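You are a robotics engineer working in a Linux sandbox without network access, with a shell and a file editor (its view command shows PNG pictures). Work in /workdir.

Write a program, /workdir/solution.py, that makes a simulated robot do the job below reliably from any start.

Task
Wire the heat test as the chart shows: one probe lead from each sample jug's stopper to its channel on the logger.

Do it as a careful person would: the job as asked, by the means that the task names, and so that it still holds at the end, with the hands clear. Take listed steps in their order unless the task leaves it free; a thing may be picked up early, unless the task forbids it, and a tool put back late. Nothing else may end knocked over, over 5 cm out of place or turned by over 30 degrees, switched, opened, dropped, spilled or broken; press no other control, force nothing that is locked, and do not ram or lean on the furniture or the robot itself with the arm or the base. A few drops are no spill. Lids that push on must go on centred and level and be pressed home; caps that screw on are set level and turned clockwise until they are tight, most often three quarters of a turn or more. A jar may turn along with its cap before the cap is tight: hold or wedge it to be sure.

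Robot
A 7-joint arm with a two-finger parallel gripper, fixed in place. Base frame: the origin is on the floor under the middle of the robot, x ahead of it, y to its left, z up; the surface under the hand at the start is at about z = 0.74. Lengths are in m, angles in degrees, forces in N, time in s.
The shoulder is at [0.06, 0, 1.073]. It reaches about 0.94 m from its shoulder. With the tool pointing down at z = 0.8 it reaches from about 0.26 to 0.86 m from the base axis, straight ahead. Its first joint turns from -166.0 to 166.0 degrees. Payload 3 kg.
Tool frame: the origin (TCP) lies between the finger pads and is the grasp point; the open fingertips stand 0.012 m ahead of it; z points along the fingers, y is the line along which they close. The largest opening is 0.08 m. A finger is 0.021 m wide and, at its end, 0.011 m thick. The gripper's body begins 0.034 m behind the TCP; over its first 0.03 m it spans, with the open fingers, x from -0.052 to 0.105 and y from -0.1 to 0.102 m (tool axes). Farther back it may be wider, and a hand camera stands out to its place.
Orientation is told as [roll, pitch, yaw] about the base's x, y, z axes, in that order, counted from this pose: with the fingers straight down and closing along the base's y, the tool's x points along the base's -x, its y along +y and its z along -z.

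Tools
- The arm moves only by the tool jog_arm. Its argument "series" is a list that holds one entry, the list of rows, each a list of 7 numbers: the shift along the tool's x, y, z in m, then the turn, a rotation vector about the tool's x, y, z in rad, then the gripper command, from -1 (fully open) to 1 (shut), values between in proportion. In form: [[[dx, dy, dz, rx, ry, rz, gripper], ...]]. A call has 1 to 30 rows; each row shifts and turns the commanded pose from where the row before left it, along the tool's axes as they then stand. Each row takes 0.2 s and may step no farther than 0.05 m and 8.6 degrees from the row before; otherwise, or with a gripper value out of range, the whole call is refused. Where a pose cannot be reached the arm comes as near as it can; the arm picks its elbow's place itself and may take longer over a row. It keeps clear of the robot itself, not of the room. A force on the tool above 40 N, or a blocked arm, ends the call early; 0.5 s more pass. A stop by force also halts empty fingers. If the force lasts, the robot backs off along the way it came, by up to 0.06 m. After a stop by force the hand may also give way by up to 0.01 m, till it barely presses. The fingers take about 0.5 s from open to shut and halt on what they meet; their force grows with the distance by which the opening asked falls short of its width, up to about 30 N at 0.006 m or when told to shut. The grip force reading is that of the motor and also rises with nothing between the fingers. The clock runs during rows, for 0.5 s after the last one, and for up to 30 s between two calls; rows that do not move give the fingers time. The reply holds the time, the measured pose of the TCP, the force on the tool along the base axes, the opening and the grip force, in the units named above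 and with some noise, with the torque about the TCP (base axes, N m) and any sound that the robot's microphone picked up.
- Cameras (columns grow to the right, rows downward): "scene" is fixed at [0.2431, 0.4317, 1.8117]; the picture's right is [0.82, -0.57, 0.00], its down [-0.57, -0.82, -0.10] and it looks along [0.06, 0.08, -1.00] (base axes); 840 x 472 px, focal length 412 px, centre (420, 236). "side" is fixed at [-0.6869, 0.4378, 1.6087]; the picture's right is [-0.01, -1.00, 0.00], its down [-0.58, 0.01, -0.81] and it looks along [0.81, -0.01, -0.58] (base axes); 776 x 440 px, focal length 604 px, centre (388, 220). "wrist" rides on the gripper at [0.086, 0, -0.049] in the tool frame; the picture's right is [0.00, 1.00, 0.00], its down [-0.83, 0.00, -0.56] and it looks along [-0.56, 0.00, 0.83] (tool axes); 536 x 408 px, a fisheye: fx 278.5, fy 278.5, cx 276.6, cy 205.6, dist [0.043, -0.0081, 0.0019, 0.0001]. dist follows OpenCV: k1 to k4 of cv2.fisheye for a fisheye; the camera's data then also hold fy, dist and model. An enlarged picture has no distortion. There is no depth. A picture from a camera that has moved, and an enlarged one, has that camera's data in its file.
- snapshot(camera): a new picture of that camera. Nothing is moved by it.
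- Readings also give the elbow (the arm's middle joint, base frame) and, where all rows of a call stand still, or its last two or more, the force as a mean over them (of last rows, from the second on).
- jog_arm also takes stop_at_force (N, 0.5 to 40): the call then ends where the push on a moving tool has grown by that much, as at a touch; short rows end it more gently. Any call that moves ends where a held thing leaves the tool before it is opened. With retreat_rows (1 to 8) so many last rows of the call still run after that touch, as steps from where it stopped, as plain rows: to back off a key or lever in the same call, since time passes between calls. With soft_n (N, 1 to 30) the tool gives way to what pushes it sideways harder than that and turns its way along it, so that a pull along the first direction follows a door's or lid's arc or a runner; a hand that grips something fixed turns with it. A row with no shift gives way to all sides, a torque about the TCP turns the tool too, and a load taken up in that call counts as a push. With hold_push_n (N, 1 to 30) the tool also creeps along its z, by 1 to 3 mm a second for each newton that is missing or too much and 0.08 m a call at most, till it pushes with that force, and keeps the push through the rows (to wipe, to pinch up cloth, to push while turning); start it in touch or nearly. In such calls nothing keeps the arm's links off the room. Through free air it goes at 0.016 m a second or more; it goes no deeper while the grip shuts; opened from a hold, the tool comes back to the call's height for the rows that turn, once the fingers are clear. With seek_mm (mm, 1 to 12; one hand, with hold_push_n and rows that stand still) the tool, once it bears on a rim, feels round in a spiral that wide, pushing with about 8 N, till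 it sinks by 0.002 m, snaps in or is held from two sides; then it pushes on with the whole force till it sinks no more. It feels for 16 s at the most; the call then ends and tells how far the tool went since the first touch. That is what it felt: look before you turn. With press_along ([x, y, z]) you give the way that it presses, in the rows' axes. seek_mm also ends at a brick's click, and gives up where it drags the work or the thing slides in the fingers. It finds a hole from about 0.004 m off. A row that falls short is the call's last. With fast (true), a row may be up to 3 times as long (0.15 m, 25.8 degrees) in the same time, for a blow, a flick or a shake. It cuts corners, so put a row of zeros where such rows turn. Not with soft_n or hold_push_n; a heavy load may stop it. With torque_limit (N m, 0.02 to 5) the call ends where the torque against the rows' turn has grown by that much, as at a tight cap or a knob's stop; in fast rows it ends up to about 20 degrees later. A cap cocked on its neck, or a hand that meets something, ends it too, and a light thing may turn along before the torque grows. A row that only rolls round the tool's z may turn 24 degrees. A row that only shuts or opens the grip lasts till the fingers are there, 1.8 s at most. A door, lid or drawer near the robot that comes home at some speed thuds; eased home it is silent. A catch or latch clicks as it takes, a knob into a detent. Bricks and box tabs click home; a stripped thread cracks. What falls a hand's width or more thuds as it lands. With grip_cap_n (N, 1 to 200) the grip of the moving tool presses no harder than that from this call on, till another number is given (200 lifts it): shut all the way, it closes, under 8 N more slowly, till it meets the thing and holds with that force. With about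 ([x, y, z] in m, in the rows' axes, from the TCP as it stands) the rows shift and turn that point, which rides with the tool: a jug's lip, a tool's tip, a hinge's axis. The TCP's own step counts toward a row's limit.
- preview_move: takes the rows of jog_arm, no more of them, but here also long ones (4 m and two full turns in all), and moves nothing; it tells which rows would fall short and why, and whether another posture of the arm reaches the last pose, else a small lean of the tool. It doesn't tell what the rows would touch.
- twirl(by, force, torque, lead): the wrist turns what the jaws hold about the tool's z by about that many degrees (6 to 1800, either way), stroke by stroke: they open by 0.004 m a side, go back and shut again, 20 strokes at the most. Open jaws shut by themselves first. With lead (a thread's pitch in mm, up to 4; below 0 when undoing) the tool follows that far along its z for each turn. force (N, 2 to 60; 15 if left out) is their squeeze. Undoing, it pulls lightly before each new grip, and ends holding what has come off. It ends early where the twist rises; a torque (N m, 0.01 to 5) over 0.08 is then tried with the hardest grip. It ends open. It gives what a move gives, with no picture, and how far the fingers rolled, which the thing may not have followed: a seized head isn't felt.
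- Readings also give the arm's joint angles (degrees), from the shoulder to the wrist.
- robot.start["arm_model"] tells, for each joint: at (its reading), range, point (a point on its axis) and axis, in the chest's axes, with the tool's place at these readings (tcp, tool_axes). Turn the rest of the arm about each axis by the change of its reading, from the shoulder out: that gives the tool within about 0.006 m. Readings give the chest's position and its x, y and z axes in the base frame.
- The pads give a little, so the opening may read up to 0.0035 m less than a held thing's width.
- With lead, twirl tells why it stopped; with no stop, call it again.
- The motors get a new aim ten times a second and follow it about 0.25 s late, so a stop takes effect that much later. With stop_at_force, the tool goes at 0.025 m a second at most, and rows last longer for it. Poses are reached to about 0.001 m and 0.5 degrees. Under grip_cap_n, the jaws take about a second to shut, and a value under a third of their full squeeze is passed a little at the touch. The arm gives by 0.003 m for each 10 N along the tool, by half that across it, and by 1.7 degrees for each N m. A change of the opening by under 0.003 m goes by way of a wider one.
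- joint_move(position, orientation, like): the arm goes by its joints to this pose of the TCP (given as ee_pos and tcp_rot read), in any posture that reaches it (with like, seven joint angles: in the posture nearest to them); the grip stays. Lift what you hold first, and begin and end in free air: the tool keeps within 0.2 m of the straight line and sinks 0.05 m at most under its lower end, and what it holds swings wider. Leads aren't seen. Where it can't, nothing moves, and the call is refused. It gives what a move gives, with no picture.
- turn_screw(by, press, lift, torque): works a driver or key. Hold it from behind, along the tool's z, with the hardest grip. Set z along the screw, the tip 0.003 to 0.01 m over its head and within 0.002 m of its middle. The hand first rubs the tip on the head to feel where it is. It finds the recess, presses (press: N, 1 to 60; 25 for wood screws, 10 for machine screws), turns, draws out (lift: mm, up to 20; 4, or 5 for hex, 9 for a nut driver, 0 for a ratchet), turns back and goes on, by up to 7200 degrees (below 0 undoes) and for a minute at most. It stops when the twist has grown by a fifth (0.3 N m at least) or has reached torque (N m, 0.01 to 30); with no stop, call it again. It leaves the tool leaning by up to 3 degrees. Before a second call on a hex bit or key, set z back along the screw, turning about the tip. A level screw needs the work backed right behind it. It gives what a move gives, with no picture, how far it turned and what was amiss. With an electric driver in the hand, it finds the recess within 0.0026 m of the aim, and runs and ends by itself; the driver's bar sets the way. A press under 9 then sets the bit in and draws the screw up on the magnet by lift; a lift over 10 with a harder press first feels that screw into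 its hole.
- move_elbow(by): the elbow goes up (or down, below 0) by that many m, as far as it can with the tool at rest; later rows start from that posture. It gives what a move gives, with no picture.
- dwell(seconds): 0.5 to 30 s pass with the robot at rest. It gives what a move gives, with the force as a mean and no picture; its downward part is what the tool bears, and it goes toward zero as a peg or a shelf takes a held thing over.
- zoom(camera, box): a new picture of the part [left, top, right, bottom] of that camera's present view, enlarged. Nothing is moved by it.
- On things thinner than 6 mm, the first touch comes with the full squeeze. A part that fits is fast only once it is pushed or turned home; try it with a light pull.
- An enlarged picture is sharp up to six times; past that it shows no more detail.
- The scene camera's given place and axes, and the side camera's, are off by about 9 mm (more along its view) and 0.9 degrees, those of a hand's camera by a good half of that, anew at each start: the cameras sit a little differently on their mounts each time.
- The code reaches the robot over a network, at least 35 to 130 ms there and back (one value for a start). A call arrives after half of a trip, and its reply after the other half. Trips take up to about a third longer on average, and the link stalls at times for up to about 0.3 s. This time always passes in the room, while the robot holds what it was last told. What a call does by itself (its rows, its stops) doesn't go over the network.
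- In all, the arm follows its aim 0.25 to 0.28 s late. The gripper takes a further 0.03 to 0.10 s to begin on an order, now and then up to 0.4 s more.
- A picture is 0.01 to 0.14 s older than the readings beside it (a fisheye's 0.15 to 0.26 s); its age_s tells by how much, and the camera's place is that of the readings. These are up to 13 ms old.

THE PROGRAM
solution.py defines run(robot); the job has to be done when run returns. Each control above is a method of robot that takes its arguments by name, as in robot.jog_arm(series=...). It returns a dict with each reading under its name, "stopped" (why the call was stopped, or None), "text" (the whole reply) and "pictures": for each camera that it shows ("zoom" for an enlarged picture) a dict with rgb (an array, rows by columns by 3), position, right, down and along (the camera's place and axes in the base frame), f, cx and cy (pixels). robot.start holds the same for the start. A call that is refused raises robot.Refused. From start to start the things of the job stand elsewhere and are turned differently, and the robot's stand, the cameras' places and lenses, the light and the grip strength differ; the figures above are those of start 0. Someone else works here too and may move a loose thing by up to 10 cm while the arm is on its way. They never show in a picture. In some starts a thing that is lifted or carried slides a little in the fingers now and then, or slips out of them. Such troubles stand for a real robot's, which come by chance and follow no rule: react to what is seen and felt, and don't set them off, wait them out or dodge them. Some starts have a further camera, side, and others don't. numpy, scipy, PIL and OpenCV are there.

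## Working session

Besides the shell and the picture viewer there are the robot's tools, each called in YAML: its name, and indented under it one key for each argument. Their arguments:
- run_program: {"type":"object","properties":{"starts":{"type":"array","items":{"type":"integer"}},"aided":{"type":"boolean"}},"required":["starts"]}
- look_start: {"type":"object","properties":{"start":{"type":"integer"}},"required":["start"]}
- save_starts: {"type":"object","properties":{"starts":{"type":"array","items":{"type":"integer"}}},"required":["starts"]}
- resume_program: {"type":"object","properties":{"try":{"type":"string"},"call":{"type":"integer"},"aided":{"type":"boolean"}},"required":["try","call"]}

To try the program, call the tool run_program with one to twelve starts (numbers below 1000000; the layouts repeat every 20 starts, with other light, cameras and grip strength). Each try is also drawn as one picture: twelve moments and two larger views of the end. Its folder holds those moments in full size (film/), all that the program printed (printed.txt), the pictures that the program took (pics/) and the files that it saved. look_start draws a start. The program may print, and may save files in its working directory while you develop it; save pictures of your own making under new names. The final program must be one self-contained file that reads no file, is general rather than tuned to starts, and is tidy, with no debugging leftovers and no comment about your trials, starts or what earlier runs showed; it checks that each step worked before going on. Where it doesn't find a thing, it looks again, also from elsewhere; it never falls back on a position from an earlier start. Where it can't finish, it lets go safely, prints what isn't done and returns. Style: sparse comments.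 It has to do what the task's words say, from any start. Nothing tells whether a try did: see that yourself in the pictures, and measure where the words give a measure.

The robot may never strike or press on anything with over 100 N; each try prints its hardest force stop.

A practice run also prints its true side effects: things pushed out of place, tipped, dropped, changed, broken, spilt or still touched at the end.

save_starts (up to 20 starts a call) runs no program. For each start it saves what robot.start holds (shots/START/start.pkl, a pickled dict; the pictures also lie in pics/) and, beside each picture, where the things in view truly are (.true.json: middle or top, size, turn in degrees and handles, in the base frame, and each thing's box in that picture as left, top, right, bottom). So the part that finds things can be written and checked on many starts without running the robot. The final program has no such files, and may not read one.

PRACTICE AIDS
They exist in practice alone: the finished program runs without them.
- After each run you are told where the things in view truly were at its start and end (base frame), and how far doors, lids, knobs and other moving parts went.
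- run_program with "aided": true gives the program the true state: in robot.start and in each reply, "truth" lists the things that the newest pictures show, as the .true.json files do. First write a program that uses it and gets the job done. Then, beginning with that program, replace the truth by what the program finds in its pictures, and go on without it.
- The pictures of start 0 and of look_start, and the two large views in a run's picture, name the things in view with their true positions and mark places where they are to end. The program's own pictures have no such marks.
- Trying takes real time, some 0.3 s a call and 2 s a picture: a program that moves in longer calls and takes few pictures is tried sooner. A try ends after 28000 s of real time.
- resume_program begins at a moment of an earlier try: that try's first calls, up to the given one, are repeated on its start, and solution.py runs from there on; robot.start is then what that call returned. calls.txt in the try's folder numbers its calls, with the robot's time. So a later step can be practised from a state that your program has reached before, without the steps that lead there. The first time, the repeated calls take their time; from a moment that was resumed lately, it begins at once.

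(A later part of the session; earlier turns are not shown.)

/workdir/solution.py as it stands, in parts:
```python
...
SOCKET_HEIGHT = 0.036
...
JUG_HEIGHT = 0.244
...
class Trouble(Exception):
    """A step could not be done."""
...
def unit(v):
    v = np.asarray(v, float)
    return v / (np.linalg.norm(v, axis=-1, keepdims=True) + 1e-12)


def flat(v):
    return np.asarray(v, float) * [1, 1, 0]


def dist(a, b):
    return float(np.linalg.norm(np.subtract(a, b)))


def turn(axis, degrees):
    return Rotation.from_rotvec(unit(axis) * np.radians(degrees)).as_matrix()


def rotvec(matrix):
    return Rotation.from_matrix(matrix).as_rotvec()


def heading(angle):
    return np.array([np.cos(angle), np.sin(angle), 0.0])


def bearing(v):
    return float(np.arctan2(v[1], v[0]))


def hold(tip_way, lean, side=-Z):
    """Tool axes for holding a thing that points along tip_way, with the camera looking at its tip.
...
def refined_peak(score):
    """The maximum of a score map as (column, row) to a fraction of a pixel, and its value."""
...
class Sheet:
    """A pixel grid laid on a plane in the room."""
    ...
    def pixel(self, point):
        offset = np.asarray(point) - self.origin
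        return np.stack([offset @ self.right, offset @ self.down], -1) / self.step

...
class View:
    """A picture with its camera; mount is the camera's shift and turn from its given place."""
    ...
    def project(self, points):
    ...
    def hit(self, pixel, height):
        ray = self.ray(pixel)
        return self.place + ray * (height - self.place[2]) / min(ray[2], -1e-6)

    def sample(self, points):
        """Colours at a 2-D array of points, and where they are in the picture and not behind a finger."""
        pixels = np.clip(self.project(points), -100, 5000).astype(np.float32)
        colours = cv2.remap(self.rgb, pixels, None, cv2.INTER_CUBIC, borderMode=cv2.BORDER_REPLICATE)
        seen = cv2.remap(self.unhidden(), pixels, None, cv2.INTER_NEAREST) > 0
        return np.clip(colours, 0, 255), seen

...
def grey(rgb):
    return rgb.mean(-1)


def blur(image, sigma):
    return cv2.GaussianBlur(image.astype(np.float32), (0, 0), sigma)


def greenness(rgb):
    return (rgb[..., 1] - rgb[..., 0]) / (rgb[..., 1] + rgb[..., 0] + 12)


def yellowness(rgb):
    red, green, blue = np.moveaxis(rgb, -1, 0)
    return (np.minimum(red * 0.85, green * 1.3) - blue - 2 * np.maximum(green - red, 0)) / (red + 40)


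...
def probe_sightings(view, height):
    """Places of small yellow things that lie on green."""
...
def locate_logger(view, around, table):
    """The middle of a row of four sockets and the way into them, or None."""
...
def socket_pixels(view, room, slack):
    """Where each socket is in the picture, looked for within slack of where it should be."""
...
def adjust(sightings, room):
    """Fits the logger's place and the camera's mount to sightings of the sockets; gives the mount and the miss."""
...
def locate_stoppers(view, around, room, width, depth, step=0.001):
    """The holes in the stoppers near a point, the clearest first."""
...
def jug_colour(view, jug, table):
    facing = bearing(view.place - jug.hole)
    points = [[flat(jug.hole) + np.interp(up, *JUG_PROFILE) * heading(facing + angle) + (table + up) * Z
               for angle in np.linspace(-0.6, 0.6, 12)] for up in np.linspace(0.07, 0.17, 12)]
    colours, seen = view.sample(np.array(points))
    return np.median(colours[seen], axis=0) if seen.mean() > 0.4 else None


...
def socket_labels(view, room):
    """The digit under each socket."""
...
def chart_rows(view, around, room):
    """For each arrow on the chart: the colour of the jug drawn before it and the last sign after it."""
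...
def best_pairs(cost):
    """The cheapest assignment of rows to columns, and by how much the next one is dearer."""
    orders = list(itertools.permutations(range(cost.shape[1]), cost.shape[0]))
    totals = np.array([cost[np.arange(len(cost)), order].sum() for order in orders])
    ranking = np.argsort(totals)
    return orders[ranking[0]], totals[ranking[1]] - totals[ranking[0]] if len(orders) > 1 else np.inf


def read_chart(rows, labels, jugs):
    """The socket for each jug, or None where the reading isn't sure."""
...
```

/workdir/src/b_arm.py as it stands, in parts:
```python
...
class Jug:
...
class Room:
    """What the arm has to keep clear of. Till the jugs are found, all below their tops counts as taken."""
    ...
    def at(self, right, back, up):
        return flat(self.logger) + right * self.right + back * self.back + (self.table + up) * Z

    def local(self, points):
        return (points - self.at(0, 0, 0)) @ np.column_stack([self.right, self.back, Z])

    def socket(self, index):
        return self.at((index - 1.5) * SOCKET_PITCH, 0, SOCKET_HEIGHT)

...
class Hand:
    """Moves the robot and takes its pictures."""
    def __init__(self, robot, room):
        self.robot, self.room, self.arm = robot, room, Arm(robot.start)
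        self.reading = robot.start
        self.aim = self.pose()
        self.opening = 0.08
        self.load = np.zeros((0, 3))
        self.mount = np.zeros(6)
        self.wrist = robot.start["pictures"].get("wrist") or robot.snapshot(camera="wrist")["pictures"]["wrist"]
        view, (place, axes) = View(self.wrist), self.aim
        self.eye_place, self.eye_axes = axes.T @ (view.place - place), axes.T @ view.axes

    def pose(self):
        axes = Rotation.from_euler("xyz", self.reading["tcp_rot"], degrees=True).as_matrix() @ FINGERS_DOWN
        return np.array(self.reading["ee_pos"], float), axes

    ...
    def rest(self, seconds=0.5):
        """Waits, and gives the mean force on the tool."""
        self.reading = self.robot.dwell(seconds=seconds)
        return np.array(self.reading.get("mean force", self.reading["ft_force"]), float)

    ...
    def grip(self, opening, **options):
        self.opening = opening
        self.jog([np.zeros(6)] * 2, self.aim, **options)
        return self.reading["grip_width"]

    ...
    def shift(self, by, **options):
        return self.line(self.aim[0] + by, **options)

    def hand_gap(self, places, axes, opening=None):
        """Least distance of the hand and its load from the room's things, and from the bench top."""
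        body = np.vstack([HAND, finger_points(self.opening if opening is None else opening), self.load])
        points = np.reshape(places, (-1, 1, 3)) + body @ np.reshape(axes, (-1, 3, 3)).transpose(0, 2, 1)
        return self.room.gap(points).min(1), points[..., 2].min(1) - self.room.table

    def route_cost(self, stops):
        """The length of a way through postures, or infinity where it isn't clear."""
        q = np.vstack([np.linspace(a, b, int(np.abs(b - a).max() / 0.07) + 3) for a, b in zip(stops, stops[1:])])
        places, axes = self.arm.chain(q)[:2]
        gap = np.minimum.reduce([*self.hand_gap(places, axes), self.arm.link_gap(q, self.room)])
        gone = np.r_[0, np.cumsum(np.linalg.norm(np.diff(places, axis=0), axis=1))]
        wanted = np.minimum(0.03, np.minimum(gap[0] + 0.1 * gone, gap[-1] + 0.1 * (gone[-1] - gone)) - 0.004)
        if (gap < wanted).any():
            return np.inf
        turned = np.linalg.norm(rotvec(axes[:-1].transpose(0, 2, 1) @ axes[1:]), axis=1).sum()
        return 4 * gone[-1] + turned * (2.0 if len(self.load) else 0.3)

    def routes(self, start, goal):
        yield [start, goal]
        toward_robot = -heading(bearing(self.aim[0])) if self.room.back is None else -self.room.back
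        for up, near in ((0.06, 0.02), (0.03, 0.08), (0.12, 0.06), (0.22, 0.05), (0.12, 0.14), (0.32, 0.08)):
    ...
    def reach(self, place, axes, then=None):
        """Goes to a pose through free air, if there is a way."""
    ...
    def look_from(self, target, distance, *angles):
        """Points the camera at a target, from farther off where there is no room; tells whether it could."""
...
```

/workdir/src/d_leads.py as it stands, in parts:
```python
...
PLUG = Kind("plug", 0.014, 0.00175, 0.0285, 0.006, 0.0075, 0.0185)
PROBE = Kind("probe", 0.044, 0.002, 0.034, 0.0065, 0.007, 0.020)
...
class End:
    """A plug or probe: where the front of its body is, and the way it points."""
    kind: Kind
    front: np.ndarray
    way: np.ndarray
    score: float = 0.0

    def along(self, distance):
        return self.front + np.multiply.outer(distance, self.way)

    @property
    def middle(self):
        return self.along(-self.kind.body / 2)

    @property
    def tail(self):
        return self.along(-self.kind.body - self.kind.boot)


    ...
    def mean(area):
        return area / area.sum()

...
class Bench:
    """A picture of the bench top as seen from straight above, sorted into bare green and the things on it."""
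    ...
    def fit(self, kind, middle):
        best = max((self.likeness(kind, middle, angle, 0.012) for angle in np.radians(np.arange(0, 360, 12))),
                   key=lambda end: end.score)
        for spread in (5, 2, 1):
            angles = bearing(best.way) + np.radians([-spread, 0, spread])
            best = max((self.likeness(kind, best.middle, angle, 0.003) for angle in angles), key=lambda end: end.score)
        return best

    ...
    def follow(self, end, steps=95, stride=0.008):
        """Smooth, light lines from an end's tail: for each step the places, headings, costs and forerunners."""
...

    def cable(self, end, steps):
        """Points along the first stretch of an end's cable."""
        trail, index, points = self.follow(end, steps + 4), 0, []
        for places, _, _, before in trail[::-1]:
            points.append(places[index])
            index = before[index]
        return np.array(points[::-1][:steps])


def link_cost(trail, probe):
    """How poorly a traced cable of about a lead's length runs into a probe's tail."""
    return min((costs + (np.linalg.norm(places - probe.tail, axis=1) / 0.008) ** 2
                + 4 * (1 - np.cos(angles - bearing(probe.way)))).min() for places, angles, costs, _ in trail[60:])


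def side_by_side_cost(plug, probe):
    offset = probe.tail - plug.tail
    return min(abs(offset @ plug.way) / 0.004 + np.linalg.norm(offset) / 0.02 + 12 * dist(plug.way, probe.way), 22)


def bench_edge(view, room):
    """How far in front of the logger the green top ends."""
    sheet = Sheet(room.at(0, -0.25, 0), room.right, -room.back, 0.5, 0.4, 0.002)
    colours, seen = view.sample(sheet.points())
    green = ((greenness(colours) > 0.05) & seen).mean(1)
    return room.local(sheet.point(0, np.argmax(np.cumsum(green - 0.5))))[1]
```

```bash
cd /workdir; rm src/z_survey.py; cat > src/e_hold.py <<'E'


# ---------------------------------------------------------------- choosing how to take hold

LEAN = 45
TOUCH_HEIGHT = 0.016
OVER_CABLES = 0.0052
SELF_SQUARING = np.radians(46)


@dataclass
class Pinch:
    """A way to pick an end up. A firm one holds it for insertion; the others only serve to shift it."""
    place: np.ndarray
    axes: np.ndarray
    opening: float
    firm: bool
    dirt: float
    cost: float

    @property
    def way(self):
        return unit(flat(self.axes[:, 0]))


def hover_offset(room):
    return 0.06 * Z - 0.03 * room.back


def both_sides(middle, way, along, aside):
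    """Points that fill two strips, one on each side of a line."""
    ahead, out = np.meshgrid(np.arange(-along, along + 1e-6, 0.0015), np.arange(*aside, 0.0015))
    offsets = np.multiply.outer(np.array([out, -out]), np.cross(Z, way))
    return middle + np.multiply.outer(ahead, way) + offsets


def pinches(end, bench, hand):
    """All ways to pick an end up, the best first."""
    kind, room, found = end.kind, hand.room, []
    low, tall = bench.litter(end)
    for skew in np.radians(np.arange(-180, 180, 5)):
        way, slant = heading(bearing(end.way) + skew), np.arccos(abs(np.cos(skew)))
        axes = hold(way, LEAN)
        half = min(0.009 * np.tan(slant) + kind.radius / (np.cos(slant) + 1e-6), kind.body / 2 + kind.pin)
        for firm in (True, False) if abs(skew) < SELF_SQUARING else (False,):
            middle = flat(end.along(-kind.grip) if firm else end.middle)
            place = middle + (room.table + TOUCH_HEIGHT + (0 if firm else OVER_CABLES)) * Z
            path = [place, place + 0.02 * Z, place + hover_offset(room)]
            gap = hand.hand_gap(path, axes, min(2 * half + 0.012, 0.08))[0].min()
            if gap < 0.005 or half > 0.037:
                continue
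            for spare in (0.003, 0.0055):
                under = both_sides(middle, way, 0.006, (0, half + spare + 0.013))
                beside = both_sides(middle, way, 0.012, (0, half + spare + 0.015))
                dirt = max(bench.at(low, under).max() * (1 if firm else 0.1), bench.at(tall, beside).max())
                cost = (0 if firm else 2.5) + slant + 8 * dirt + max(0.015 - gap, 0) / 0.015 - 60 * spare
                cost += max(-way @ room.back, 0) * 2
                found.append(Pinch(place, axes, min(2 * (half + spare), 0.08), firm, dirt, cost))
    return sorted(found, key=lambda pinch: pinch.cost)


def clear_spots(held, tool, bench, hand):
    """Places to lay a held end where it can then be taken firmly, the nearest first, each with the tool's pose."""
    kind, room, step = held.kind, hand.room, 0.002
    sheet = Sheet(room.at(0, (room.edge - 0.01) / 2, 0), room.right, -room.back, 0.7, -room.edge - 0.01, step)
    points = sheet.points()
    litter = bench.at(sum(bench.litter(held)) + 0.5 * ~bench.on_bench, points)
    stencil = Sheet(np.zeros(3), room.right, -room.back, 0.14, 0.14, step).points()
    choices = []
    for angle in np.radians(np.arange(-90, 91, 15)):
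        way = heading(bearing(room.back) + angle)
        ahead, aside = stencil @ way, np.abs(stencil @ np.cross(Z, way))
        area = (aside < 0.011) & (ahead > -kind.body) & (ahead < kind.body / 2 + kind.pin + 0.004)
        area |= (aside < 0.032) & (np.abs(ahead) < 0.014)
        dirt = cv2.filter2D(litter, -1, area.astype(np.float32), borderType=cv2.BORDER_REPLICATE)[::4, ::4]
        places, spin = points[::4, ::4], np.arccos(np.clip(way @ held.way, -1, 1))
        brink = np.maximum(room.edge + 0.06 - room.local(places)[..., 1], 0)
        cost = np.sqrt(np.maximum(dirt, 0)) + np.linalg.norm(flat(places - held.middle), axis=-1) / 0.04 + spin + brink / 0.005
        choices += [(cost.flat[i], places.reshape(-1, 3)[i], way) for i in np.argsort(cost, axis=None)[:150]]
    for _, place, way in sorted(choices, key=lambda choice: choice[0]):
        spin = turn(Z, np.degrees(bearing(way) - bearing(held.way)))
        goal = flat(place) + spin @ (tool[0] - flat(held.middle)), spin @ tool[1]
        regrip = [place + height * Z for height in (TOUCH_HEIGHT, 0.06)]
        eased = hold(unit(way + 0.35 * room.back), LEAN)
        if hand.hand_gap(*goal)[0][0] > 0.012 and hand.hand_gap(regrip, eased, 0.04)[0].min() > 0.02:
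            yield End(kind, place + kind.radius * Z + way * kind.body / 2, way), goal


# ---------------------------------------------------------------- seeing an end in the fingers or in its hole

def steepest_fall(profile, marks, low, high):
    """Where between low and high a profile falls most, and by how much."""
    step = marks[1] - marks[0]
    fall = -ndimage.gaussian_filter1d(profile, 0.0004 / step, order=1) * 0.001 / step
    place, value = refined_peak(np.where((marks > low) & (marks < high), fall, -9)[None])
    return marks[0] + place[0] * step, value


def landmarks(view, end, slack):
    """How far along an end's supposed axis its rear, the front of its body and its tip appear, and how clearly."""
    kind = end.kind
    sheet = Sheet(end.front, unit(np.cross(end.front - view.place, end.way)), end.way, 0.02, 0.15, 0.0001)
    colours = view.sample(sheet.points())[0]
    marks = (np.arange(sheet.shape[0]) - sheet.shape[0] // 2) * sheet.step
    aside = np.abs(np.arange(sheet.shape[1]) - sheet.shape[1] // 2) * sheet.step

    def band(layer, low, high):
        return layer[:, (aside >= low) & (aside < high)].mean(1)

    if kind is PROBE:
        body = np.clip((yellowness(colours) - 0.2) / 0.3, 0, 1)
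        behind, length = -band(body, 0, 0.003), kind.body + 0.002
    else:
        shade = np.log(blur(colours.max(-1), 2) + 10)
        body = np.clip((0.14 - greenness(blur(colours, 2))) / 0.1, 0, 1)
        behind, length = band(shade, 0, 0.0014), kind.body + kind.boot + 0.001
    front = steepest_fall(band(body, 0.0026, 0.0046), marks, -slack, slack)
    rear = steepest_fall(behind, marks, front[0] - length - 0.004, front[0] - length + 0.004)
    ground = band(colours, 0.0028, 0.004)
    contrast = np.linalg.norm(blur(colours, 1.5) - ground[:, None], axis=-1) / (grey(ground)[:, None] + 20)
    tip = steepest_fall(band(np.clip(contrast / 0.3, 0, 1), 0, 0.0007), marks,
                        front[0] + kind.pin * 0.88 - 0.001, front[0] + kind.pin * 1.12 + 0.001)
    return np.array([rear, front, tip]).T


def held_end(view, guess):
    marks, clarity = landmarks(view, guess, 0.012)
    print("   marks", guess.kind.name, (marks * 1000).round(2), clarity.round(2))
    if clarity[1] < 0.3:
        return None
    return End(guess.kind, guess.along(marks[1] - 0.0003), guess.way)
E
python - <<'E'
import re
p='/workdir/src/d_leads.py'; s=open(p).read()
s=s.replace('''    def cable(self, end, steps):''','''    def litter(self, end):
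        """Maps of all else that lies about an end, and of what of it stands higher than a cable."""
        own, step = np.zeros(self.sheet.shape, np.uint8), self.sheet.step
        for line, width in (([end.along(end.kind.pin), end.front], 0.008), ([end.tail, *self.cable(end, 7)], 0.011)):
            cv2.polylines(own, [np.rint(self.sheet.pixel(line)).astype(np.int32)], False, 1, int(width / step))
        corners = [end.along(along) + aside * (end.kind.radius + 0.0025) * np.cross(Z, end.way)
                   for along in (0.003, -end.kind.body - end.kind.boot) for aside in (-1, 1)]
        cv2.fillConvexPoly(own, cv2.convexHull(np.rint(self.sheet.pixel(corners)).astype(np.int32)), 1)
        others = self.on_bench & (own == 0)
        low = blur(np.maximum(self.light * self.foreign, self.dark) * others, 0.001 / step)
        tall = blur(np.maximum(self.yellow, self.dark) * others, 0.002 / step)
        return np.clip((low - 0.25) / 0.4, 0, 1), np.clip((tall - 0.3) / 0.4, 0, 1)

    def cable(self, end, steps):''')
open(p,'w').write(s)
p='/workdir/src/b_arm.py'; s=open(p).read()
s=s.replace('''    def hand_gap(self''','''    def settle(self, place, axes):
        """Goes to a pose close by, and takes out what the joints' friction leaves."""
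        for _ in range(4):
            self.aim = self.pose()
            if dist(self.aim[0], place) < 0.0005 and np.linalg.norm(rotvec(self.aim[1].T @ axes)) < 0.006:
                break
            self.line(place, axes)
            self.rest()

    def hand_gap(self''')
s=s.replace('''        self.load = np.zeros((0, 3))
''','''        self.load, self.tether = np.zeros((0, 3)), None
''')
s=s.replace('''        if (gap < wanted).any():
            return np.inf
''','''        if (gap < wanted).any():
            return np.inf
        if len(self.load):
            stretch = np.linalg.norm(places - self.tether, axis=1)
            out = self.room.local(places)[:, 1]
            if stretch.max() > max(0.5, *(stretch[[0, -1]] + 0.02)) or out.min() < min(-0.2, *(out[[0, -1]] - 0.02)):
                return np.inf
''')
open(p,'w').write(s)
E
cat > src/f_job.py <<'E'


# ---------------------------------------------------------------- the job

@dataclass(eq=False)
class Lead:
    ends: dict
    jug: Jug = None
    seated: set = field(default_factory=set)


class Job:
    def __init__(self, robot):
        self.robot, self.room = robot, Room()
        self.hand = Hand(robot, self.room)
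        self.leads, self.held, self.bench = [], None, None

    @property
    def yaw(self):
        return bearing(self.room.back)

    def find_logger(self):
        hand, room = self.hand, self.room
        seen = [place for picture in self.robot.start["pictures"].values()
                for place in probe_sightings(View(picture), room.table)]
        middle = np.median(seen, axis=0)
        target = middle + 0.15 * unit(flat(middle)) + SOCKET_HEIGHT * Z
        hand.look_from(target, 0.5, 52, bearing(middle))
        view = hand.picture(target, 0.26)
        room.logger, room.back = locate_logger(view, target, room.table)
        return view

    def find_jugs(self):
        hand, room = self.hand, self.room
        hand.look_from(room.at(0, 0.03, JUG_HEIGHT), 0.33, 58, self.yaw)
        view = hand.picture()
        holes = locate_stoppers(view, room.at(0, 0.04, 0), room, 1.0, 0.3)
        if not room.jugs:
            room.jugs = [Jug(hole) for hole in holes[:4]]
        free = [jug for jug in room.jugs if not jug.wired]
        cost = np.array([[min(dist(jug.hole, hole), 0.12) for hole in holes] for jug in free]).reshape(len(free), len(holes))
        for i, j in zip(*linear_sum_assignment(cost)):
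            if cost[i, j] < 0.12:
                free[i].hole = holes[j]
        return view

    def calibrate(self, first):
        hand, room = self.hand, self.room
        sightings = [(first, socket_pixels(first, room, 0.01))]
        for i, (distance, pitch, swing, roll) in enumerate(((0.33, 40, 0, 0), (0.29, 32, -30, 0), (0.29, 60, -30, 30), (0.27, 70, 0, 0),
                                                    (0.29, 60, 30, -30), (0.29, 32, 30, 0), (0.2, 48, 0, 0))):
            if hand.look_from(room.logger, distance, pitch, self.yaw + np.radians(swing), roll):
                view = hand.picture(room.logger, 0.095)
                sightings.append((view, socket_pixels(view, room, 0.02 if i < 3 else 0.008)))
                hand.mount, miss = adjust(sightings, room)
        return socket_labels(sightings[1][0], room)

    def survey(self):
        hand, room = self.hand, self.room
        hand.grip(0.08)
        first = self.find_logger()
        self.find_jugs()
        labels = self.calibrate(first)
        view = self.find_jugs()
        for jug in room.jugs:
            jug.colour = jug_colour(view, jug, room.table)
        chart = room.at(0, 0.25, 0.28)
        hand.look_from(chart, 0.45, 32, self.yaw)
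        rows = chart_rows(hand.picture(chart, 0.28), chart, room)
        for jug, channel in zip(room.jugs, read_chart(rows, labels, room.jugs)):
            jug.channel = channel
        self.find_leads()

    def bench_views(self):
        hand, room = self.hand, self.room
        for right, distance in ((0, 0.36), (-0.2, 0.3), (0.2, 0.3), (-0.38, 0.3), (0.38, 0.3)):
            if hand.look_from(room.at(right, -0.13, 0), distance, 72, self.yaw):
                view = hand.picture()
                if self.bench is None:
                    room.edge = bench_edge(view, room) + 0.004
                bench = Bench(view, room, room.at(0, -0.12, 0), 1.2, 0.46, 0.001)
                if right == 0:
                    self.bench = bench
                yield view, bench

    def sightings(self):
        """The loose ends seen so far, after each further look at the bench."""
        found = []
        for view, bench in self.bench_views():
            hidden = [view.hit(view.project(self.home(lead, PLUG).middle), self.room.table + 0.006)
                      for lead in self.leads if PLUG in lead.seated]
            for end in bench.ends(PLUG) + bench.ends(PROBE):
                if all(dist(end.middle, place) > 0.015 for place in hidden):
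                    end.bench = bench
                    found.append(end)
            found.sort(key=lambda end: -end.score)
            found = [end for i, end in enumerate(found)
                     if all(dist(end.middle, other.middle) > 0.012 or end.kind is not other.kind for other in found[:i])]
            yield {kind: [end for end in found if end.kind is kind] for kind in (PLUG, PROBE)}

    def find_leads(self):
        room, count = self.room, len(self.room.jugs)
        for found in self.sightings():
            if all(len(ends) >= count for ends in found.values()):
                break
        else:
            raise Trouble("not all the leads can be seen")
        plugs, probes = found[PLUG][:count], found[PROBE][:count]
        plugs.sort(key=lambda plug: np.arctan2(*-room.local(plug.along(-0.12))[1::-1]) % (2 * np.pi))
        trails = [self.bench.follow(plug) for plug in plugs]
        order = best_pairs(np.array([[side_by_side_cost(plug, probe) + min(link_cost(trail, probe), 60) / 3
                                      for probe in probes] for plug, trail in zip(plugs, trails)]))[0]
        jugs = sorted(room.jugs, key=lambda jug: jug.channel)
        self.leads = [Lead({PLUG: plug, PROBE: probes[i]}, jug) for plug, i, jug in zip(plugs, order, jugs)]

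    def track(self):
        """Finds the loose ends again; gives those that were seen."""
        seen = []
        for found in self.sightings():
            seen, sure = [], True
            for kind, ends in found.items():
                leads = [lead for lead in self.leads if kind not in lead.seated]
                moves = np.array([[dist(lead.ends[kind].middle, end.middle) for end in ends] for lead in leads])
                moves = moves.reshape(len(leads), len(ends))
                doubts = np.array([max(0.55 - end.score, 0) for end in ends])
                pairs = list(zip(*linear_sum_assignment(np.minimum(moves, 0.04) + 0.1 * moves + 0.2 * doubts)))
                sure &= len(pairs) == len(leads) and all(moves[i, j] < 0.03 or doubts[j] < 0.05 for i, j in pairs)
                seen += [(leads[i], ends[j]) for i, j in pairs]
            if sure:
                break
        for lead, end in seen:
            lead.ends[end.kind] = end
        return seen

    def home(self, lead, kind):
        """An end as it stands when it is seated."""
        if kind is PLUG:
            return End(kind, self.room.socket(lead.jug.channel), self.room.back)
        return End(kind, lead.jug.hole, -Z)

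    def choose(self, seen):
        choices = []
        for lead, end in seen:
            outer = abs(lead.jug.channel - 1.5) > 1
            rank = (0 if outer else 1) if end.kind is PLUG else (5 if outer else 4)
            options = pinches(end, end.bench, self.hand)
            if options:
                choices.append((rank + 8 * options[0].dirt + 0.1 * options[0].cost, lead, end, options))
        if not choices:
            raise Trouble("no loose end can be reached")
        return min(choices, key=lambda choice: choice[0])[1:]

    def pick(self, lead, end, options):
        """Takes an end from the bench; gives the pinch used."""
        hand, room, kind = self.hand, self.room, end.kind
        tried = []
        for pinch in options:
            if len(tried) < 6 and all(pinch.way @ way < 0.97 for way in tried):
                if hand.reach(pinch.place + hover_offset(room), pinch.axes, pinch.place):
                    break
                tried.append(pinch.way)
        else:
            raise Trouble(f"the arm can't get at a {kind.name}")
        hand.rest()
        close = Bench(hand.picture(end.middle, 0.075), room, end.middle, 0.2, 0.2, 0.0005)
        end = close.fit(kind, end.middle)
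        print("   refit", round(end.score, 2), ((end.front - lead.ends[kind].front) * 1000).round(1))
        if end.score < 0.38:
            raise Trouble(f"the {kind.name} is no longer there")
        lead.ends[kind] = end
        pinch = next((option for option in pinches(end, close, hand) if option.way @ pinch.way > 0.9), None)
        if pinch is None:
            raise Trouble(f"no room to take the {kind.name}")
        print("   pinch", pinch.firm, "skew", round(np.degrees(np.arccos(np.clip(pinch.way @ end.way, -1, 1)))), "open", round(pinch.opening, 3), "dirt", round(pinch.dirt, 2))
        hand.grip(pinch.opening)
        if hand.line(pinch.place + 0.02 * Z, pinch.axes, stop_at_force=5):
            raise Trouble("the hand met something on its way down")
        hand.settle(pinch.place + 0.02 * Z, pinch.axes)
        touched = hand.line(pinch.place + 0.005 * Z, step=0.003, stop_at_force=4)
        if touched or hand.line(pinch.place - (0.003 * Z if pinch.firm else 0), step=0.001, stop_at_force=3):
            hand.shift(0.001 * Z)
        width = hand.grip(0.0)
        place, axes = hand.pose()
        print("   closed", width, "height", round((place[2] - room.table) * 1000, 1), "off", ((place - pinch.place) * 1000).round(1))
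        if width < 0.007:
            raise Trouble(f"the fingers missed the {kind.name}")
        if width < 2 * kind.radius + 0.001:
            way = pinch.way * np.sign(pinch.way @ end.way)
            front = flat(place) + way * (kind.grip if pinch.firm else kind.body / 2) + (room.table + kind.radius) * Z
            end = End(kind, front, way)
        else:
            pinch.firm = False
        pinch.firm &= place[2] < room.table + TOUCH_HEIGHT + 0.003
        self.grasp(end)
        other = PROBE if kind is PLUG else PLUG
        hand.tether = (self.home(lead, other) if other in lead.seated else lead.ends[other]).tail
        return pinch

    def grasp(self, end):
        """Notes how an end sits in the hand."""
        place, axes = self.hand.pose()
        self.held = End(end.kind, axes.T @ (end.front - place), axes.T @ end.way)
        self.hand.load = self.held.along(np.linspace(-end.kind.body, end.kind.pin, 6))

    def in_hand(self):
        place, axes = self.hand.pose()
        return End(self.held.kind, place + axes @ self.held.front, axes @ self.held.way)

    def inspect(self):
        """Looks how the end sits in the fingers now."""
        if self.hand.reading["grip_width"] < 0.007:
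            raise Trouble("the end has slipped out of the fingers")
        guess = self.in_hand()
        end = held_end(self.hand.picture(guess.along(guess.kind.pin / 2 - 0.018), 0.055), guess)
        if end is None:
            raise Trouble("the end sits badly in the fingers")
        self.grasp(end)

    def let_go(self, opening, away):
        hand = self.hand
        hand.grip(opening)
        self.held, hand.load = None, np.zeros((0, 3))
        hand.shift(away, stop_at_force=4)
        hand.grip(0.08)

    def shift_end(self, lead, pinch):
        hand, room, held, tool = self.hand, self.room, self.in_hand(), self.hand.pose()
        spots = clear_spots(held, tool, lead.ends[held.kind].bench or self.bench, hand)
        hand.shift(0.025 * Z)
        for end, (place, axes) in itertools.islice(spots, 0, 60, 5):
            if hand.reach(place + 0.03 * Z, axes, place):
                lead.ends[end.kind] = end
                print("   laid at", room.local(end.middle).round(3), round(np.degrees(bearing(end.way) - self.yaw)))
                break
        else:
            place = tool[0]
        hand.line(place + 0.001 * Z, step=0.004, stop_at_force=4)
        self.let_go(pinch.opening, 0.05 * Z)

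    def aligned(self, home, side, gap):
        """The tool pose that puts the held end on a hole's axis with its tip a gap before the mouth."""
        axes = hold(home.way, np.degrees(np.arctan2(self.held.way[2], self.held.way[0])), side)
        return home.along(-home.kind.pin - gap) - axes @ self.held.front, axes

    def carry(self, lead, kind):
        """Brings the held end before its hole; gives the side that the hand holds it from."""
        hand, room = self.hand, self.room
        hand.shift(0.02 * Z)
        hand.shift(0.03 * Z - 0.02 * room.back)
        hand.rest()
        self.inspect()
        home = self.home(lead, kind)
        sides = [-Z] if kind is PLUG else [heading(self.yaw + angle) for angle in np.radians([0, 20, -20, 40, -40])]
        for side in sides:
            if hand.reach(*self.aligned(home, side, 0.025 if kind is PLUG else 0.06), self.aligned(home, side, -kind.pin)[0]):
                return side
        raise Trouble(f"no way to carry the {kind.name}")

    def sight_hole(self, jug):
        hand, room = self.hand, self.room
        hand.rest()
        holes = locate_stoppers(hand.picture(jug.hole, 0.05), jug.hole, room, 0.07, 0.07, 0.0003)
        if not holes:
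            raise Trouble("the stopper isn't where it was")
        print("   hole", ((room.local(holes[0]) - room.local(jug.hole)) * 1000).round(1))
        jug.hole = holes[0]

    def insert(self, lead, kind):
        hand = self.hand
        side = self.carry(lead, kind)
        if kind is PROBE:
            self.sight_hole(lead.jug)
        home = self.home(lead, kind)
        hand.line(*self.aligned(home, side, 0.008), stop_at_force=4)
        hand.rest()
        self.inspect()

        def depth():
            return (self.in_hand().along(kind.pin) - home.front) @ home.way

        across = np.cross(home.way, side)
        for deeper, sideways in ((0, 0), (1, 0), (-1, 0), (2, 0), (-2, 0), (0, 1), (0, -1)):
            place, axes = self.aligned(home, side, 0.004)
            hand.settle(place + 0.0024 * (deeper * side + sideways * across), axes)
            stopped = hand.shift(0.009 * home.way, step=0.001, stop_at_force=5)
            print("   peck", deeper, sideways, bool(stopped), round(depth() * 1000, 1), hand.reading["ft_force"])
            if depth() > 0.0025:
                break
            hand.shift(-0.005 * home.way)
        else:
            raise Trouble(f"the {kind.name} doesn't go in")
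        for force in (15, 20):
            if depth() < kind.pin - 0.008:
                hand.shift((kind.pin - 0.006 - depth()) * home.way, step=0.003, stop_at_force=force)
            hand.shift((kind.pin + 0.008 - depth()) * home.way, step=0.001, stop_at_force=force)
            snapped = "snap" in str(hand.reading.get("heard"))
            print("   push", force, snapped, round(depth() * 1000, 1), hand.reading["ft_force"], hand.reading["moment"])
            if snapped:
                break
        lead.seated.add(kind)
        lead.jug.wired |= kind is PROBE
        self.let_go(0.024, -0.07 * hand.aim[1][:, 2])

    def recover(self):
        hand = self.hand
        print("   recover", hand.reading["grip_width"], self.room.local(hand.pose()[0]))
        if self.held is not None and hand.reading["grip_width"] > 0.007:
            raise RuntimeError("still holding")
        self.held, hand.load = None, np.zeros((0, 3))
        hand.shift(0.04 * Z - 0.02 * self.room.back, stop_at_force=6)
        hand.grip(0.08)

    def work(self):
        self.survey()
        for _ in range(24):
            if all(len(lead.seated) == 2 for lead in self.leads):
                break
            try:
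                self.find_jugs()
                lead, end, options = self.choose(self.track())
                print("#", self.hand.reading["time"], end.kind.name, lead.jug.channel + 1, self.room.local(end.middle).round(3), round(np.degrees(bearing(end.way) - self.yaw)), options[0].firm, round(options[0].dirt, 2))
                pinch = self.pick(lead, end, options)
                if pinch.firm:
                    self.insert(lead, end.kind)
                else:
                    self.shift_end(lead, pinch)
            except Trouble as trouble:
                print("!!", trouble)
                self.recover()
        self.find_jugs()
        self.track()


def run(robot):
    Job(robot).work()
E
sed -i 's/    score: float = 0.0/    score: float = 0.0\n    bench: "Bench" = None/' src/d_leads.py
cat > dev_tail.py <<'E'


_run = run
def run(robot):
    import pickle, sys, os, builtins, time
    np.set_printoptions(precision=4, suppress=True, linewidth=160)
    os.makedirs('views', exist_ok=True)
    log = open('log.txt', 'w')
    def say(*a, **k):
        builtins.print(*a, file=log, flush=True)
        if not str(a[0]).startswith(('  ', '#')): builtins.print(*a)
    globals()['print'] = say
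    old = Hand.picture; n = [0]
    def picture(self, *a):
        v = old(self, *a); f = sys._getframe(1); tag = f.f_code.co_name; job = f.f_locals.get('self')
        d = dict(v.__dict__); d['rgb'] = v.rgb.astype(np.uint8); r = self.room
        held = getattr(job, 'held', None)
        pickle.dump({'view': d, 'mount': self.mount, 'args': a, 'time': self.reading['time'],
                     'room': (r.table, r.logger, r.back, r.edge, [(j.hole, j.colour, j.channel, j.wired) for j in r.jugs]),
                     'held': held and (held.kind.name, held.front, held.way),
                     'leads': [({k.name: (e.front, e.way) for k, e in l.ends.items()}, l.jug.channel, [k.name for k in l.seated]) for l in getattr(job, 'leads', [])]},
                    open(f'views/{n[0]:03d}_{tag}.pkl', 'wb'))
        cv2.imwrite(f'views/{n[0]:03d}_{tag}.jpg', d['rgb'][..., ::-1]); say(f'    [{n[0]} {tag}]'); n[0] += 1
        return v
    Hand.picture = picture
    t = time.time()
    try: _run(robot)
    finally: say('   wall', round(time.time() - t), 'cpu', round(time.process_time()))
E
cat > mk.sh <<'E'
cd /workdir; cat src/[a-y]_*.py dev_tail.py > solution.py; python -c "import solution"
E
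sh mk.sh
cat > t5.py <<'E'
from off import *
D=pickle.load(open('ends.pkl','rb'))
class H(Hand):
    def __init__(s,room): s.room=room; s.opening=.04; s.load=np.zeros((0,3))
for s,((t,l,b,e,J),E,a) in D.items():
    room=Room(t,l,b,e+.004,[Jug(h) for h in J]); h=H(room); o=[]
    V,_,d=survey(s); bench=Bench(V['top0'],room,room.at(0,-.12,0),1.2,.46,.001)
    t0=time.time()
    for n,f,w in E:
        k=PLUG if n=='plug' else PROBE; end=End(k,f,w)
        P=pinches(end,bench,h)
        if not P: o.append(n[:2]+':none'); continue
        p=P[0]; o.append('%s:%s%d/%.1f'%(n[:2],'F' if p.firm else 's',np.degrees(np.arccos(np.clip(p.way@w,-1,1)))+.5,p.dirt))
        if not p.firm:
            sp=next(clear_spots(end,(p.place,p.axes),bench,h),None)
            o[-1]+='->%s'%(sp and (np.rint(1000*room.local(sp[0].middle)[:2]).astype(int).tolist(),round(np.degrees(bearing(sp[0].way)-bearing(b)))),)
    print(s,*o,round(time.time()-t0,1))
E
python t5.py
```

```text
0 pl:F0/0.0 pl:F40/0.0 pl:F35/0.0 pl:F0/0.0 pr:F5/0.0 pr:F0/0.0 pr:F0/0.0 pr:F20/0.0 2.0
1 pl:F0/0.0 pl:none pl:F0/0.0 pl:s150/0.0->([18, -114], -90) pr:F0/0.0 pr:F45/0.1 pr:F0/0.0 pr:F45/0.0 3.2
2 pl:F40/0.0 pl:F0/0.0 pl:F30/0.0 pl:F0/0.0 pr:F0/0.0 pr:F0/0.0 pr:F0/0.0 pr:F15/0.0 2.1
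3 pl:s85/0.0->([-62, -131], -90) pl:F30/0.0 pl:F10/0.0 pl:s180/0.1->([114, -195], 90) pr:F5/0.0 pr:F10/0.0 pr:F45/0.0 pr:F10/0.0 4.1
4 pl:F0/0.0 pl:s135/0.0->([-54, -107], -75) pl:s180/0.0->([-206, -163], -90) pl:s110/0.0->([74, -131], 90) pr:F0/0.0 pr:s155/0.0->([66, -115], 90) pr:F35/0.0 pr:F0/0.0 5.1
5 pl:F5/0.0 pl:s165/0.1->([-78, -147], -90) pl:s135/0.0->([42, -99], 75) pl:s140/0.0->([18, -107], -75) pr:F30/0.0 pr:s175/0.0->([-62, -115], -90) pr:F0/0.0 pr:F5/0.0 5.6
6 pl:F35/0.0 pl:F35/0.0 pl:F0/0.0 pl:F40/0.0 pr:F10/0.0 pr:F0/0.0 pr:F0/0.0 pr:F40/0.0 2.2
7 pl:F0/0.0 pl:F0/0.0 pl:s135/0.0->([34, -107], 75) pl:F45/0.0 pr:F0/0.0 pr:F0/0.0 pr:F15/0.0 pr:s180/0.2->([-78, -171], -90) 3.4
8 pl:s80/0.0->([26, -115], 75) pl:F15/0.0 pl:F15/0.0 pl:s0/0.1->([-198, -195], -45) pr:F10/0.0 pr:F0/0.0 pr:F45/0.0 pr:F15/0.0 3.4
9 pl:F10/0.0 pl:s125/0.0->([-150, -163], -90) pl:F20/0.0 pl:F20/0.0 pr:F10/0.0 pr:F0/0.0 pr:s180/0.1->([98, -211], 90) pr:s175/0.5->([-150, -163], -90) 3.7
10 pl:F0/0.0 pl:F45/0.0 pl:F0/0.0 pl:F45/0.0 pr:F10/0.0 pr:F25/0.0 pr:F0/0.0 pr:F0/0.0 2.2
11 pl:s150/0.0->([-190, -122], -90) pl:F10/0.0 pl:F0/0.0 pl:F45/0.0 pr:F25/0.0 pr:F0/0.0 pr:F5/0.0 pr:s180/0.0->([-158, -130], -90) 3.6
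12 pl:F0/0.0 pl:F0/0.0 pl:s135/0.0->([-38, -99], -75) pl:s145/0.0->([42, -107], 75) pr:F40/0.0 pr:F0/0.0 pr:s180/0.0->([106, -139], 90) pr:s175/0.0->([-110, -131], -90) 4.5
13 pl:F0/0.0 pl:s0/0.1->([-222, -202], -90) pl:F40/0.0 pl:F35/0.0 pr:F0/0.0 pr:F0/0.0 pr:F0/0.0 pr:F0/0.0 2.2
14 pl:F10/0.0 pl:s125/0.0->([106, -147], 90) pl:F20/0.0 pl:F45/0.0 pr:F10/0.0 pr:F20/0.3 pr:s160/0.0->([106, -131], 90) pr:F20/0.0 3.7
15 pl:F45/0.0 pl:F0/0.0 pl:s115/0.0->([-190, -107], -75) pl:s160/0.0->([2, -163], 90) pr:F0/0.0 pr:F0/0.0 pr:s175/0.0->([42, -179], 90) pr:F25/0.0 3.6
16 pl:F0/0.0 pl:s120/0.0->([130, -139], 90) pl:F25/0.0 pl:F0/0.0 pr:F0/0.0 pr:s160/0.0->([82, -123], 90) pr:s5/0.1->([-118, -123], -75) pr:F25/0.0 3.9
17 pl:F0/0.0 pl:F0/0.0 pl:s65/0.0->([-190, -147], -75) pl:F25/0.0 pr:F0/0.0 pr:F10/0.1 pr:F5/0.1 pr:F20/0.0 2.6
18 pl:s135/0.0->([-22, -107], -75) pl:F45/0.0 pl:F0/0.0 pl:F25/0.0 pr:F5/0.0 pr:s60/0.4->([-62, -115], -90) pr:F30/0.0 pr:F30/0.0 3.5
19 pl:F20/0.0 pl:s115/0.0->([10, -123], 90) pl:s155/0.0->([-46, -115], -90) pl:F5/0.0 pr:F5/0.0 pr:s160/0.0->([58, -115], 90) pr:F20/0.0 pr:F35/0.0 4.5
```

run_program:
  starts: [0,2,7,3]

```text
start 0: the program ran to its end; ended at 885 s after 665 calls; force stops 0; side effects: none; picture: runs/015_start0/film.png
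truly, at the start (base frame, m): probe lead middle [0.082, 0.586, 0.743]; temperature probe middle [0.221, 0.435, 0.746], turned 49.0 degrees; jack plug middle [0.239, 0.486, 0.746], turned 49.0 degrees; probe lead middle [0.07, 0.678, 0.743]; temperature probe middle [0.236, 0.57, 0.746], turned 51.0 degrees; jack plug middle [0.251, 0.622, 0.746], turned 76.0 degrees; probe lead middle [0.432, 0.225, 0.743]; temperature probe middle [0.255, 0.34, 0.746], turned 52.0 degrees; jack plug middle [0.313, 0.36, 0.746], turned 44.0 degrees; probe lead middle [0.481, 0.247, 0.743]; temperature probe middle [0.378, 0.426, 0.746], turned -157.0 degrees; jack plug middle [0.433, 0.424, 0.746], turned -157.0 degrees; sample jug middle [0.711, 0.349, 0.862], turned -129.0 degrees; sample jug middle [0.594, 0.459, 0.862], turned -135.0 degrees
truly, at the end (base frame, m): probe lead middle [0.318, 0.636, 0.906]; temperature probe middle [0.192, 0.792, 0.982], turned -129.0 degrees; jack plug middle [0.402, 0.543, 0.776], turned 143.0 degrees; probe lead middle [0.42, 0.552, 0.922]; temperature probe middle [0.58, 0.445, 0.982], turned -141.0 degrees; jack plug middle [0.369, 0.567, 0.775], turned -68.0 degrees; probe lead middle [0.579, 0.374, 0.847]; temperature probe middle [0.699, 0.334, 0.982], turned 37.0 degrees; jack plug middle [0.431, 0.515, 0.776], turned 129.0 degrees; probe lead middle [0.321, 0.584, 0.84]; temperature probe middle [0.329, 0.697, 0.982], turned 64.0 degrees; jack plug middle [0.459, 0.487, 0.776], turned 134.0 degrees; sample jug middle [0.594, 0.459, 0.862], turned -135.0 degrees; sample jug middle [0.342, 0.71, 0.862], turned -135.0 degrees; sample jug middle [0.206, 0.804, 0.862], turned -138.0 degrees; sample jug middle [0.711, 0.349, 0.862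], turned -129.0 degrees
!! the fingers missed the probe
!! the fingers missed the probe
!! the fingers missed the probe
!! the fingers missed the probe
!! the fingers missed the probe

start 2: the program ran to its end; ended at 1041 s after 757 calls; force stops 2, the hardest at 40 N; side effects: none; picture: runs/015_start2/film.png
truly, at the start (base frame, m): probe lead middle [-0.016, 0.513, 0.732]; temperature probe middle [0.144, 0.387, 0.746], turned -118.0 degrees; jack plug middle [0.153, 0.442, 0.746], turned -118.0 degrees; probe lead middle [0.1, 0.585, 0.742]; temperature probe middle [0.242, 0.437, 0.746], turned -130.0 degrees; jack plug middle [0.261, 0.489, 0.746], turned 82.0 degrees; probe lead middle [0.444, 0.093, 0.743]; temperature probe middle [0.299, 0.238, 0.746], turned -145.0 degrees; jack plug middle [0.352, 0.254, 0.746], turned 33.0 degrees; probe lead middle [0.446, 0.184, 0.743]; temperature probe middle [0.373, 0.37, 0.746], turned 24.0 degrees; jack plug middle [0.426, 0.373, 0.746], turned 18.0 degrees; sample jug middle [0.559, 0.429, 0.862], turned -133.0 degrees; sample jug middle [0.684, 0.319, 0.862], turned -134.0 degrees
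truly, at the end (base frame, m): probe lead middle [0.219, 0.643, 0.854]; temperature probe middle [0.187, 0.767, 0.982], turned -111.0 degrees; jack plug middle [0.367, 0.508, 0.776], turned -45.0 degrees; probe lead middle [0.421, 0.409, 0.847]; temperature probe middle [0.546, 0.415, 0.982], turned -140.0 degrees; jack plug middle [0.338, 0.537, 0.776], turned 136.0 degrees; probe lead middle [0.555, 0.359, 0.845]; temperature probe middle [0.671, 0.306, 0.982], turned 38.0 degrees; jack plug middle [0.395, 0.48, 0.776], turned 137.0 degrees; probe lead middle [0.403, 0.483, 0.91]; temperature probe middle [0.293, 0.661, 0.982], turned 54.0 degrees; jack plug middle [0.423, 0.452, 0.776], turned 132.0 degrees; sample jug middle [0.559, 0.429, 0.862], turned -133.0 degrees; sample jug middle [0.307, 0.674, 0.862], turned -135.0 degrees; sample jug middle [0.201, 0.781, 0.862], turned -135.0 degrees; sample jug middle [0.684, 0.319, 0.862], turned -134.0 degrees
!! the fingers missed the plug

start 7: the program crashed; ended at 386 s after 288 calls; force stops 1, the hardest at 40 N; side effects: probe lead1 jack is still touched; picture: runs/015_start7/film.png
truly, at the start (base frame, m): probe lead middle [0.043, 0.546, 0.742]; temperature probe middle [0.18, 0.394, 0.746], turned -132.0 degrees; jack plug middle [0.201, 0.445, 0.746], turned 80.0 degrees; probe lead middle [0.23, 0.514, 0.742]; temperature probe middle [0.31, 0.344, 0.746], turned -172.0 degrees; jack plug middle [0.358, 0.371, 0.746], turned 152.0 degrees; probe lead middle [0.482, 0.07, 0.742]; temperature probe middle [0.322, 0.197, 0.746], turned -138.0 degrees; jack plug middle [0.371, 0.221, 0.746], turned -143.0 degrees; probe lead middle [0.598, 0.164, 0.742]; temperature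 probe middle [0.428, 0.278, 0.746], turned -133.0 degrees; jack plug middle [0.476, 0.306, 0.746], turned -138.0 degrees; sample jug middle [0.632, 0.349, 0.862], turned -135.0 degrees; sample jug middle [0.377, 0.604, 0.862], turned -135.0 degrees; sample jug middle [0.74, 0.225, 0.862], turned -138.0 degrees
truly, at the end (base frame, m): probe lead middle [0.194, 0.49, 0.748]; temperature probe middle [0.18, 0.394, 0.746], turned -123.0 degrees; jack plug middle [0.422, 0.422, 0.777], turned 136.0 degrees; probe lead middle [0.236, 0.501, 0.746]; temperature probe middle [0.31, 0.344, 0.746], turned -174.0 degrees; jack plug middle [0.409, 0.466, 0.776], turned -58.0 degrees; probe lead middle [0.482, 0.07, 0.742]; temperature probe middle [0.322, 0.197, 0.746], turned -138.0 degrees; jack plug middle [0.371, 0.221, 0.746], turned -143.0 degrees; probe lead middle [0.55, 0.213, 0.746]; temperature probe middle [0.428, 0.278, 0.747], turned -135.0 degrees; jack plug middle [0.494, 0.381, 0.776], turned 139.0 degrees; sample jug middle [0.377, 0.604, 0.862], turned -135.0 degrees; sample jug middle [0.632, 0.349, 0.862], turned -135.0 degrees; sample jug middle [0.268, 0.717, 0.862], turned -131.0 degrees; sample jug middle [0.74, 0.225, 0.862], turned -138.0 degrees
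!! the fingers missed the plug
!! the end sits badly in the fingers
Traceback (most recent call last):
  File "solution.py", line 1354, in work
    self.insert(lead, end.kind)
    ~~~~~~~~~~~^^^^^^^^^^^^^^^^
  File "solution.py", line 1306, in insert
    self.inspect()
    ~~~~~~~~~~~~^^
  File "solution.py", line 1246, in inspect
    raise Trouble("the end sits badly in the fingers")
<run_path>.Trouble: the end sits badly in the fingers

During handling of the above exception, another exception occurred:

Traceback (most recent call last):
  File "solution.py", line 1392, in run
    try: _run(robot)
         ~~~~^^^^^^^
  File "solution.py", line 1365, in run
    Job(robot).work()
    ~~~~~~~~~~~~~~~^^
  File "solution.py", line 1359, in work
    self.recover()
    ~~~~~~~~~~~~^^
  File "solution.py", line 1338, in recover
    raise RuntimeError("still holding")
RuntimeError: still holding

start 3: the program crashed; ended at 368 s after 294 calls; force stops 0; side effects: probe lead1 jack is still touched; picture: runs/015_start3/film.png
truly, at the start (base frame, m): probe lead middle [0.022, 0.595, 0.742]; temperature probe middle [0.125, 0.419, 0.746], turned -144.0 degrees; jack plug middle [0.156, 0.464, 0.746], turned 68.0 degrees; probe lead middle [0.137, 0.665, 0.742]; temperature probe middle [0.263, 0.503, 0.746], turned -136.0 degrees; jack plug middle [0.287, 0.553, 0.746], turned 76.0 degrees; probe lead middle [0.521, 0.17, 0.742]; temperature probe middle [0.34, 0.266, 0.746], turned -127.0 degrees; jack plug middle [0.384, 0.298, 0.746], turned -133.0 degrees; probe lead middle [0.458, 0.289, 0.742]; temperature probe middle [0.275, 0.381, 0.746], turned -126.0 degrees; jack plug middle [0.318, 0.414, 0.746], turned -131.0 degrees; sample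 jug middle [0.271, 0.71, 0.862], turned -135.0 degrees; sample jug middle [0.165, 0.816, 0.862], turned -135.0 degrees
truly, at the end (base frame, m): probe lead middle [0.093, 0.569, 0.747]; temperature probe middle [0.126, 0.419, 0.746], turned 38.0 degrees; jack plug middle [0.32, 0.529, 0.777], turned -68.0 degrees; probe lead middle [0.148, 0.617, 0.747]; temperature probe middle [0.264, 0.504, 0.747], turned 47.0 degrees; jack plug middle [0.3, 0.569, 0.776], turned -46.0 degrees; probe lead middle [0.521, 0.17, 0.742]; temperature probe middle [0.34, 0.266, 0.746], turned -127.0 degrees; jack plug middle [0.384, 0.298, 0.746], turned -133.0 degrees; probe lead middle [0.458, 0.289, 0.742]; temperature probe middle [0.275, 0.381, 0.746], turned -126.0 degrees; jack plug middle [0.318, 0.414, 0.746], turned -131.0 degrees; sample jug middle [0.271, 0.71, 0.862], turned -135.0 degrees; sample jug middle [0.526, 0.455, 0.862], turned -135.0 degrees; sample jug middle [0.165, 0.816, 0.862], turned -135.0 degrees; sample jug middle [0.633, 0.333, 0.862], turned -139.0 degrees
!! the plug doesn't go in
Traceback (most recent call last):
  File "solution.py", line 1354, in work
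    self.insert(lead, end.kind)
    ~~~~~~~~~~~^^^^^^^^^^^^^^^^
  File "solution.py", line 1321, in insert
    raise Trouble(f"the {kind.name} doesn't go in")
<run_path>.Trouble: the plug doesn't go in

During handling of the above exception, another exception occurred:

Traceback (most recent call last):
  File "solution.py", line 1392, in run
    try: _run(robot)
         ~~~~^^^^^^^
  File "solution.py", line 1365, in run
    Job(robot).work()
    ~~~~~~~~~~~~~~~^^
  File "solution.py", line 1359, in work
    self.recover()
    ~~~~~~~~~~~~^^
  File "solution.py", line 1338, in recover
    raise RuntimeError("still holding")
RuntimeError: still holding
```

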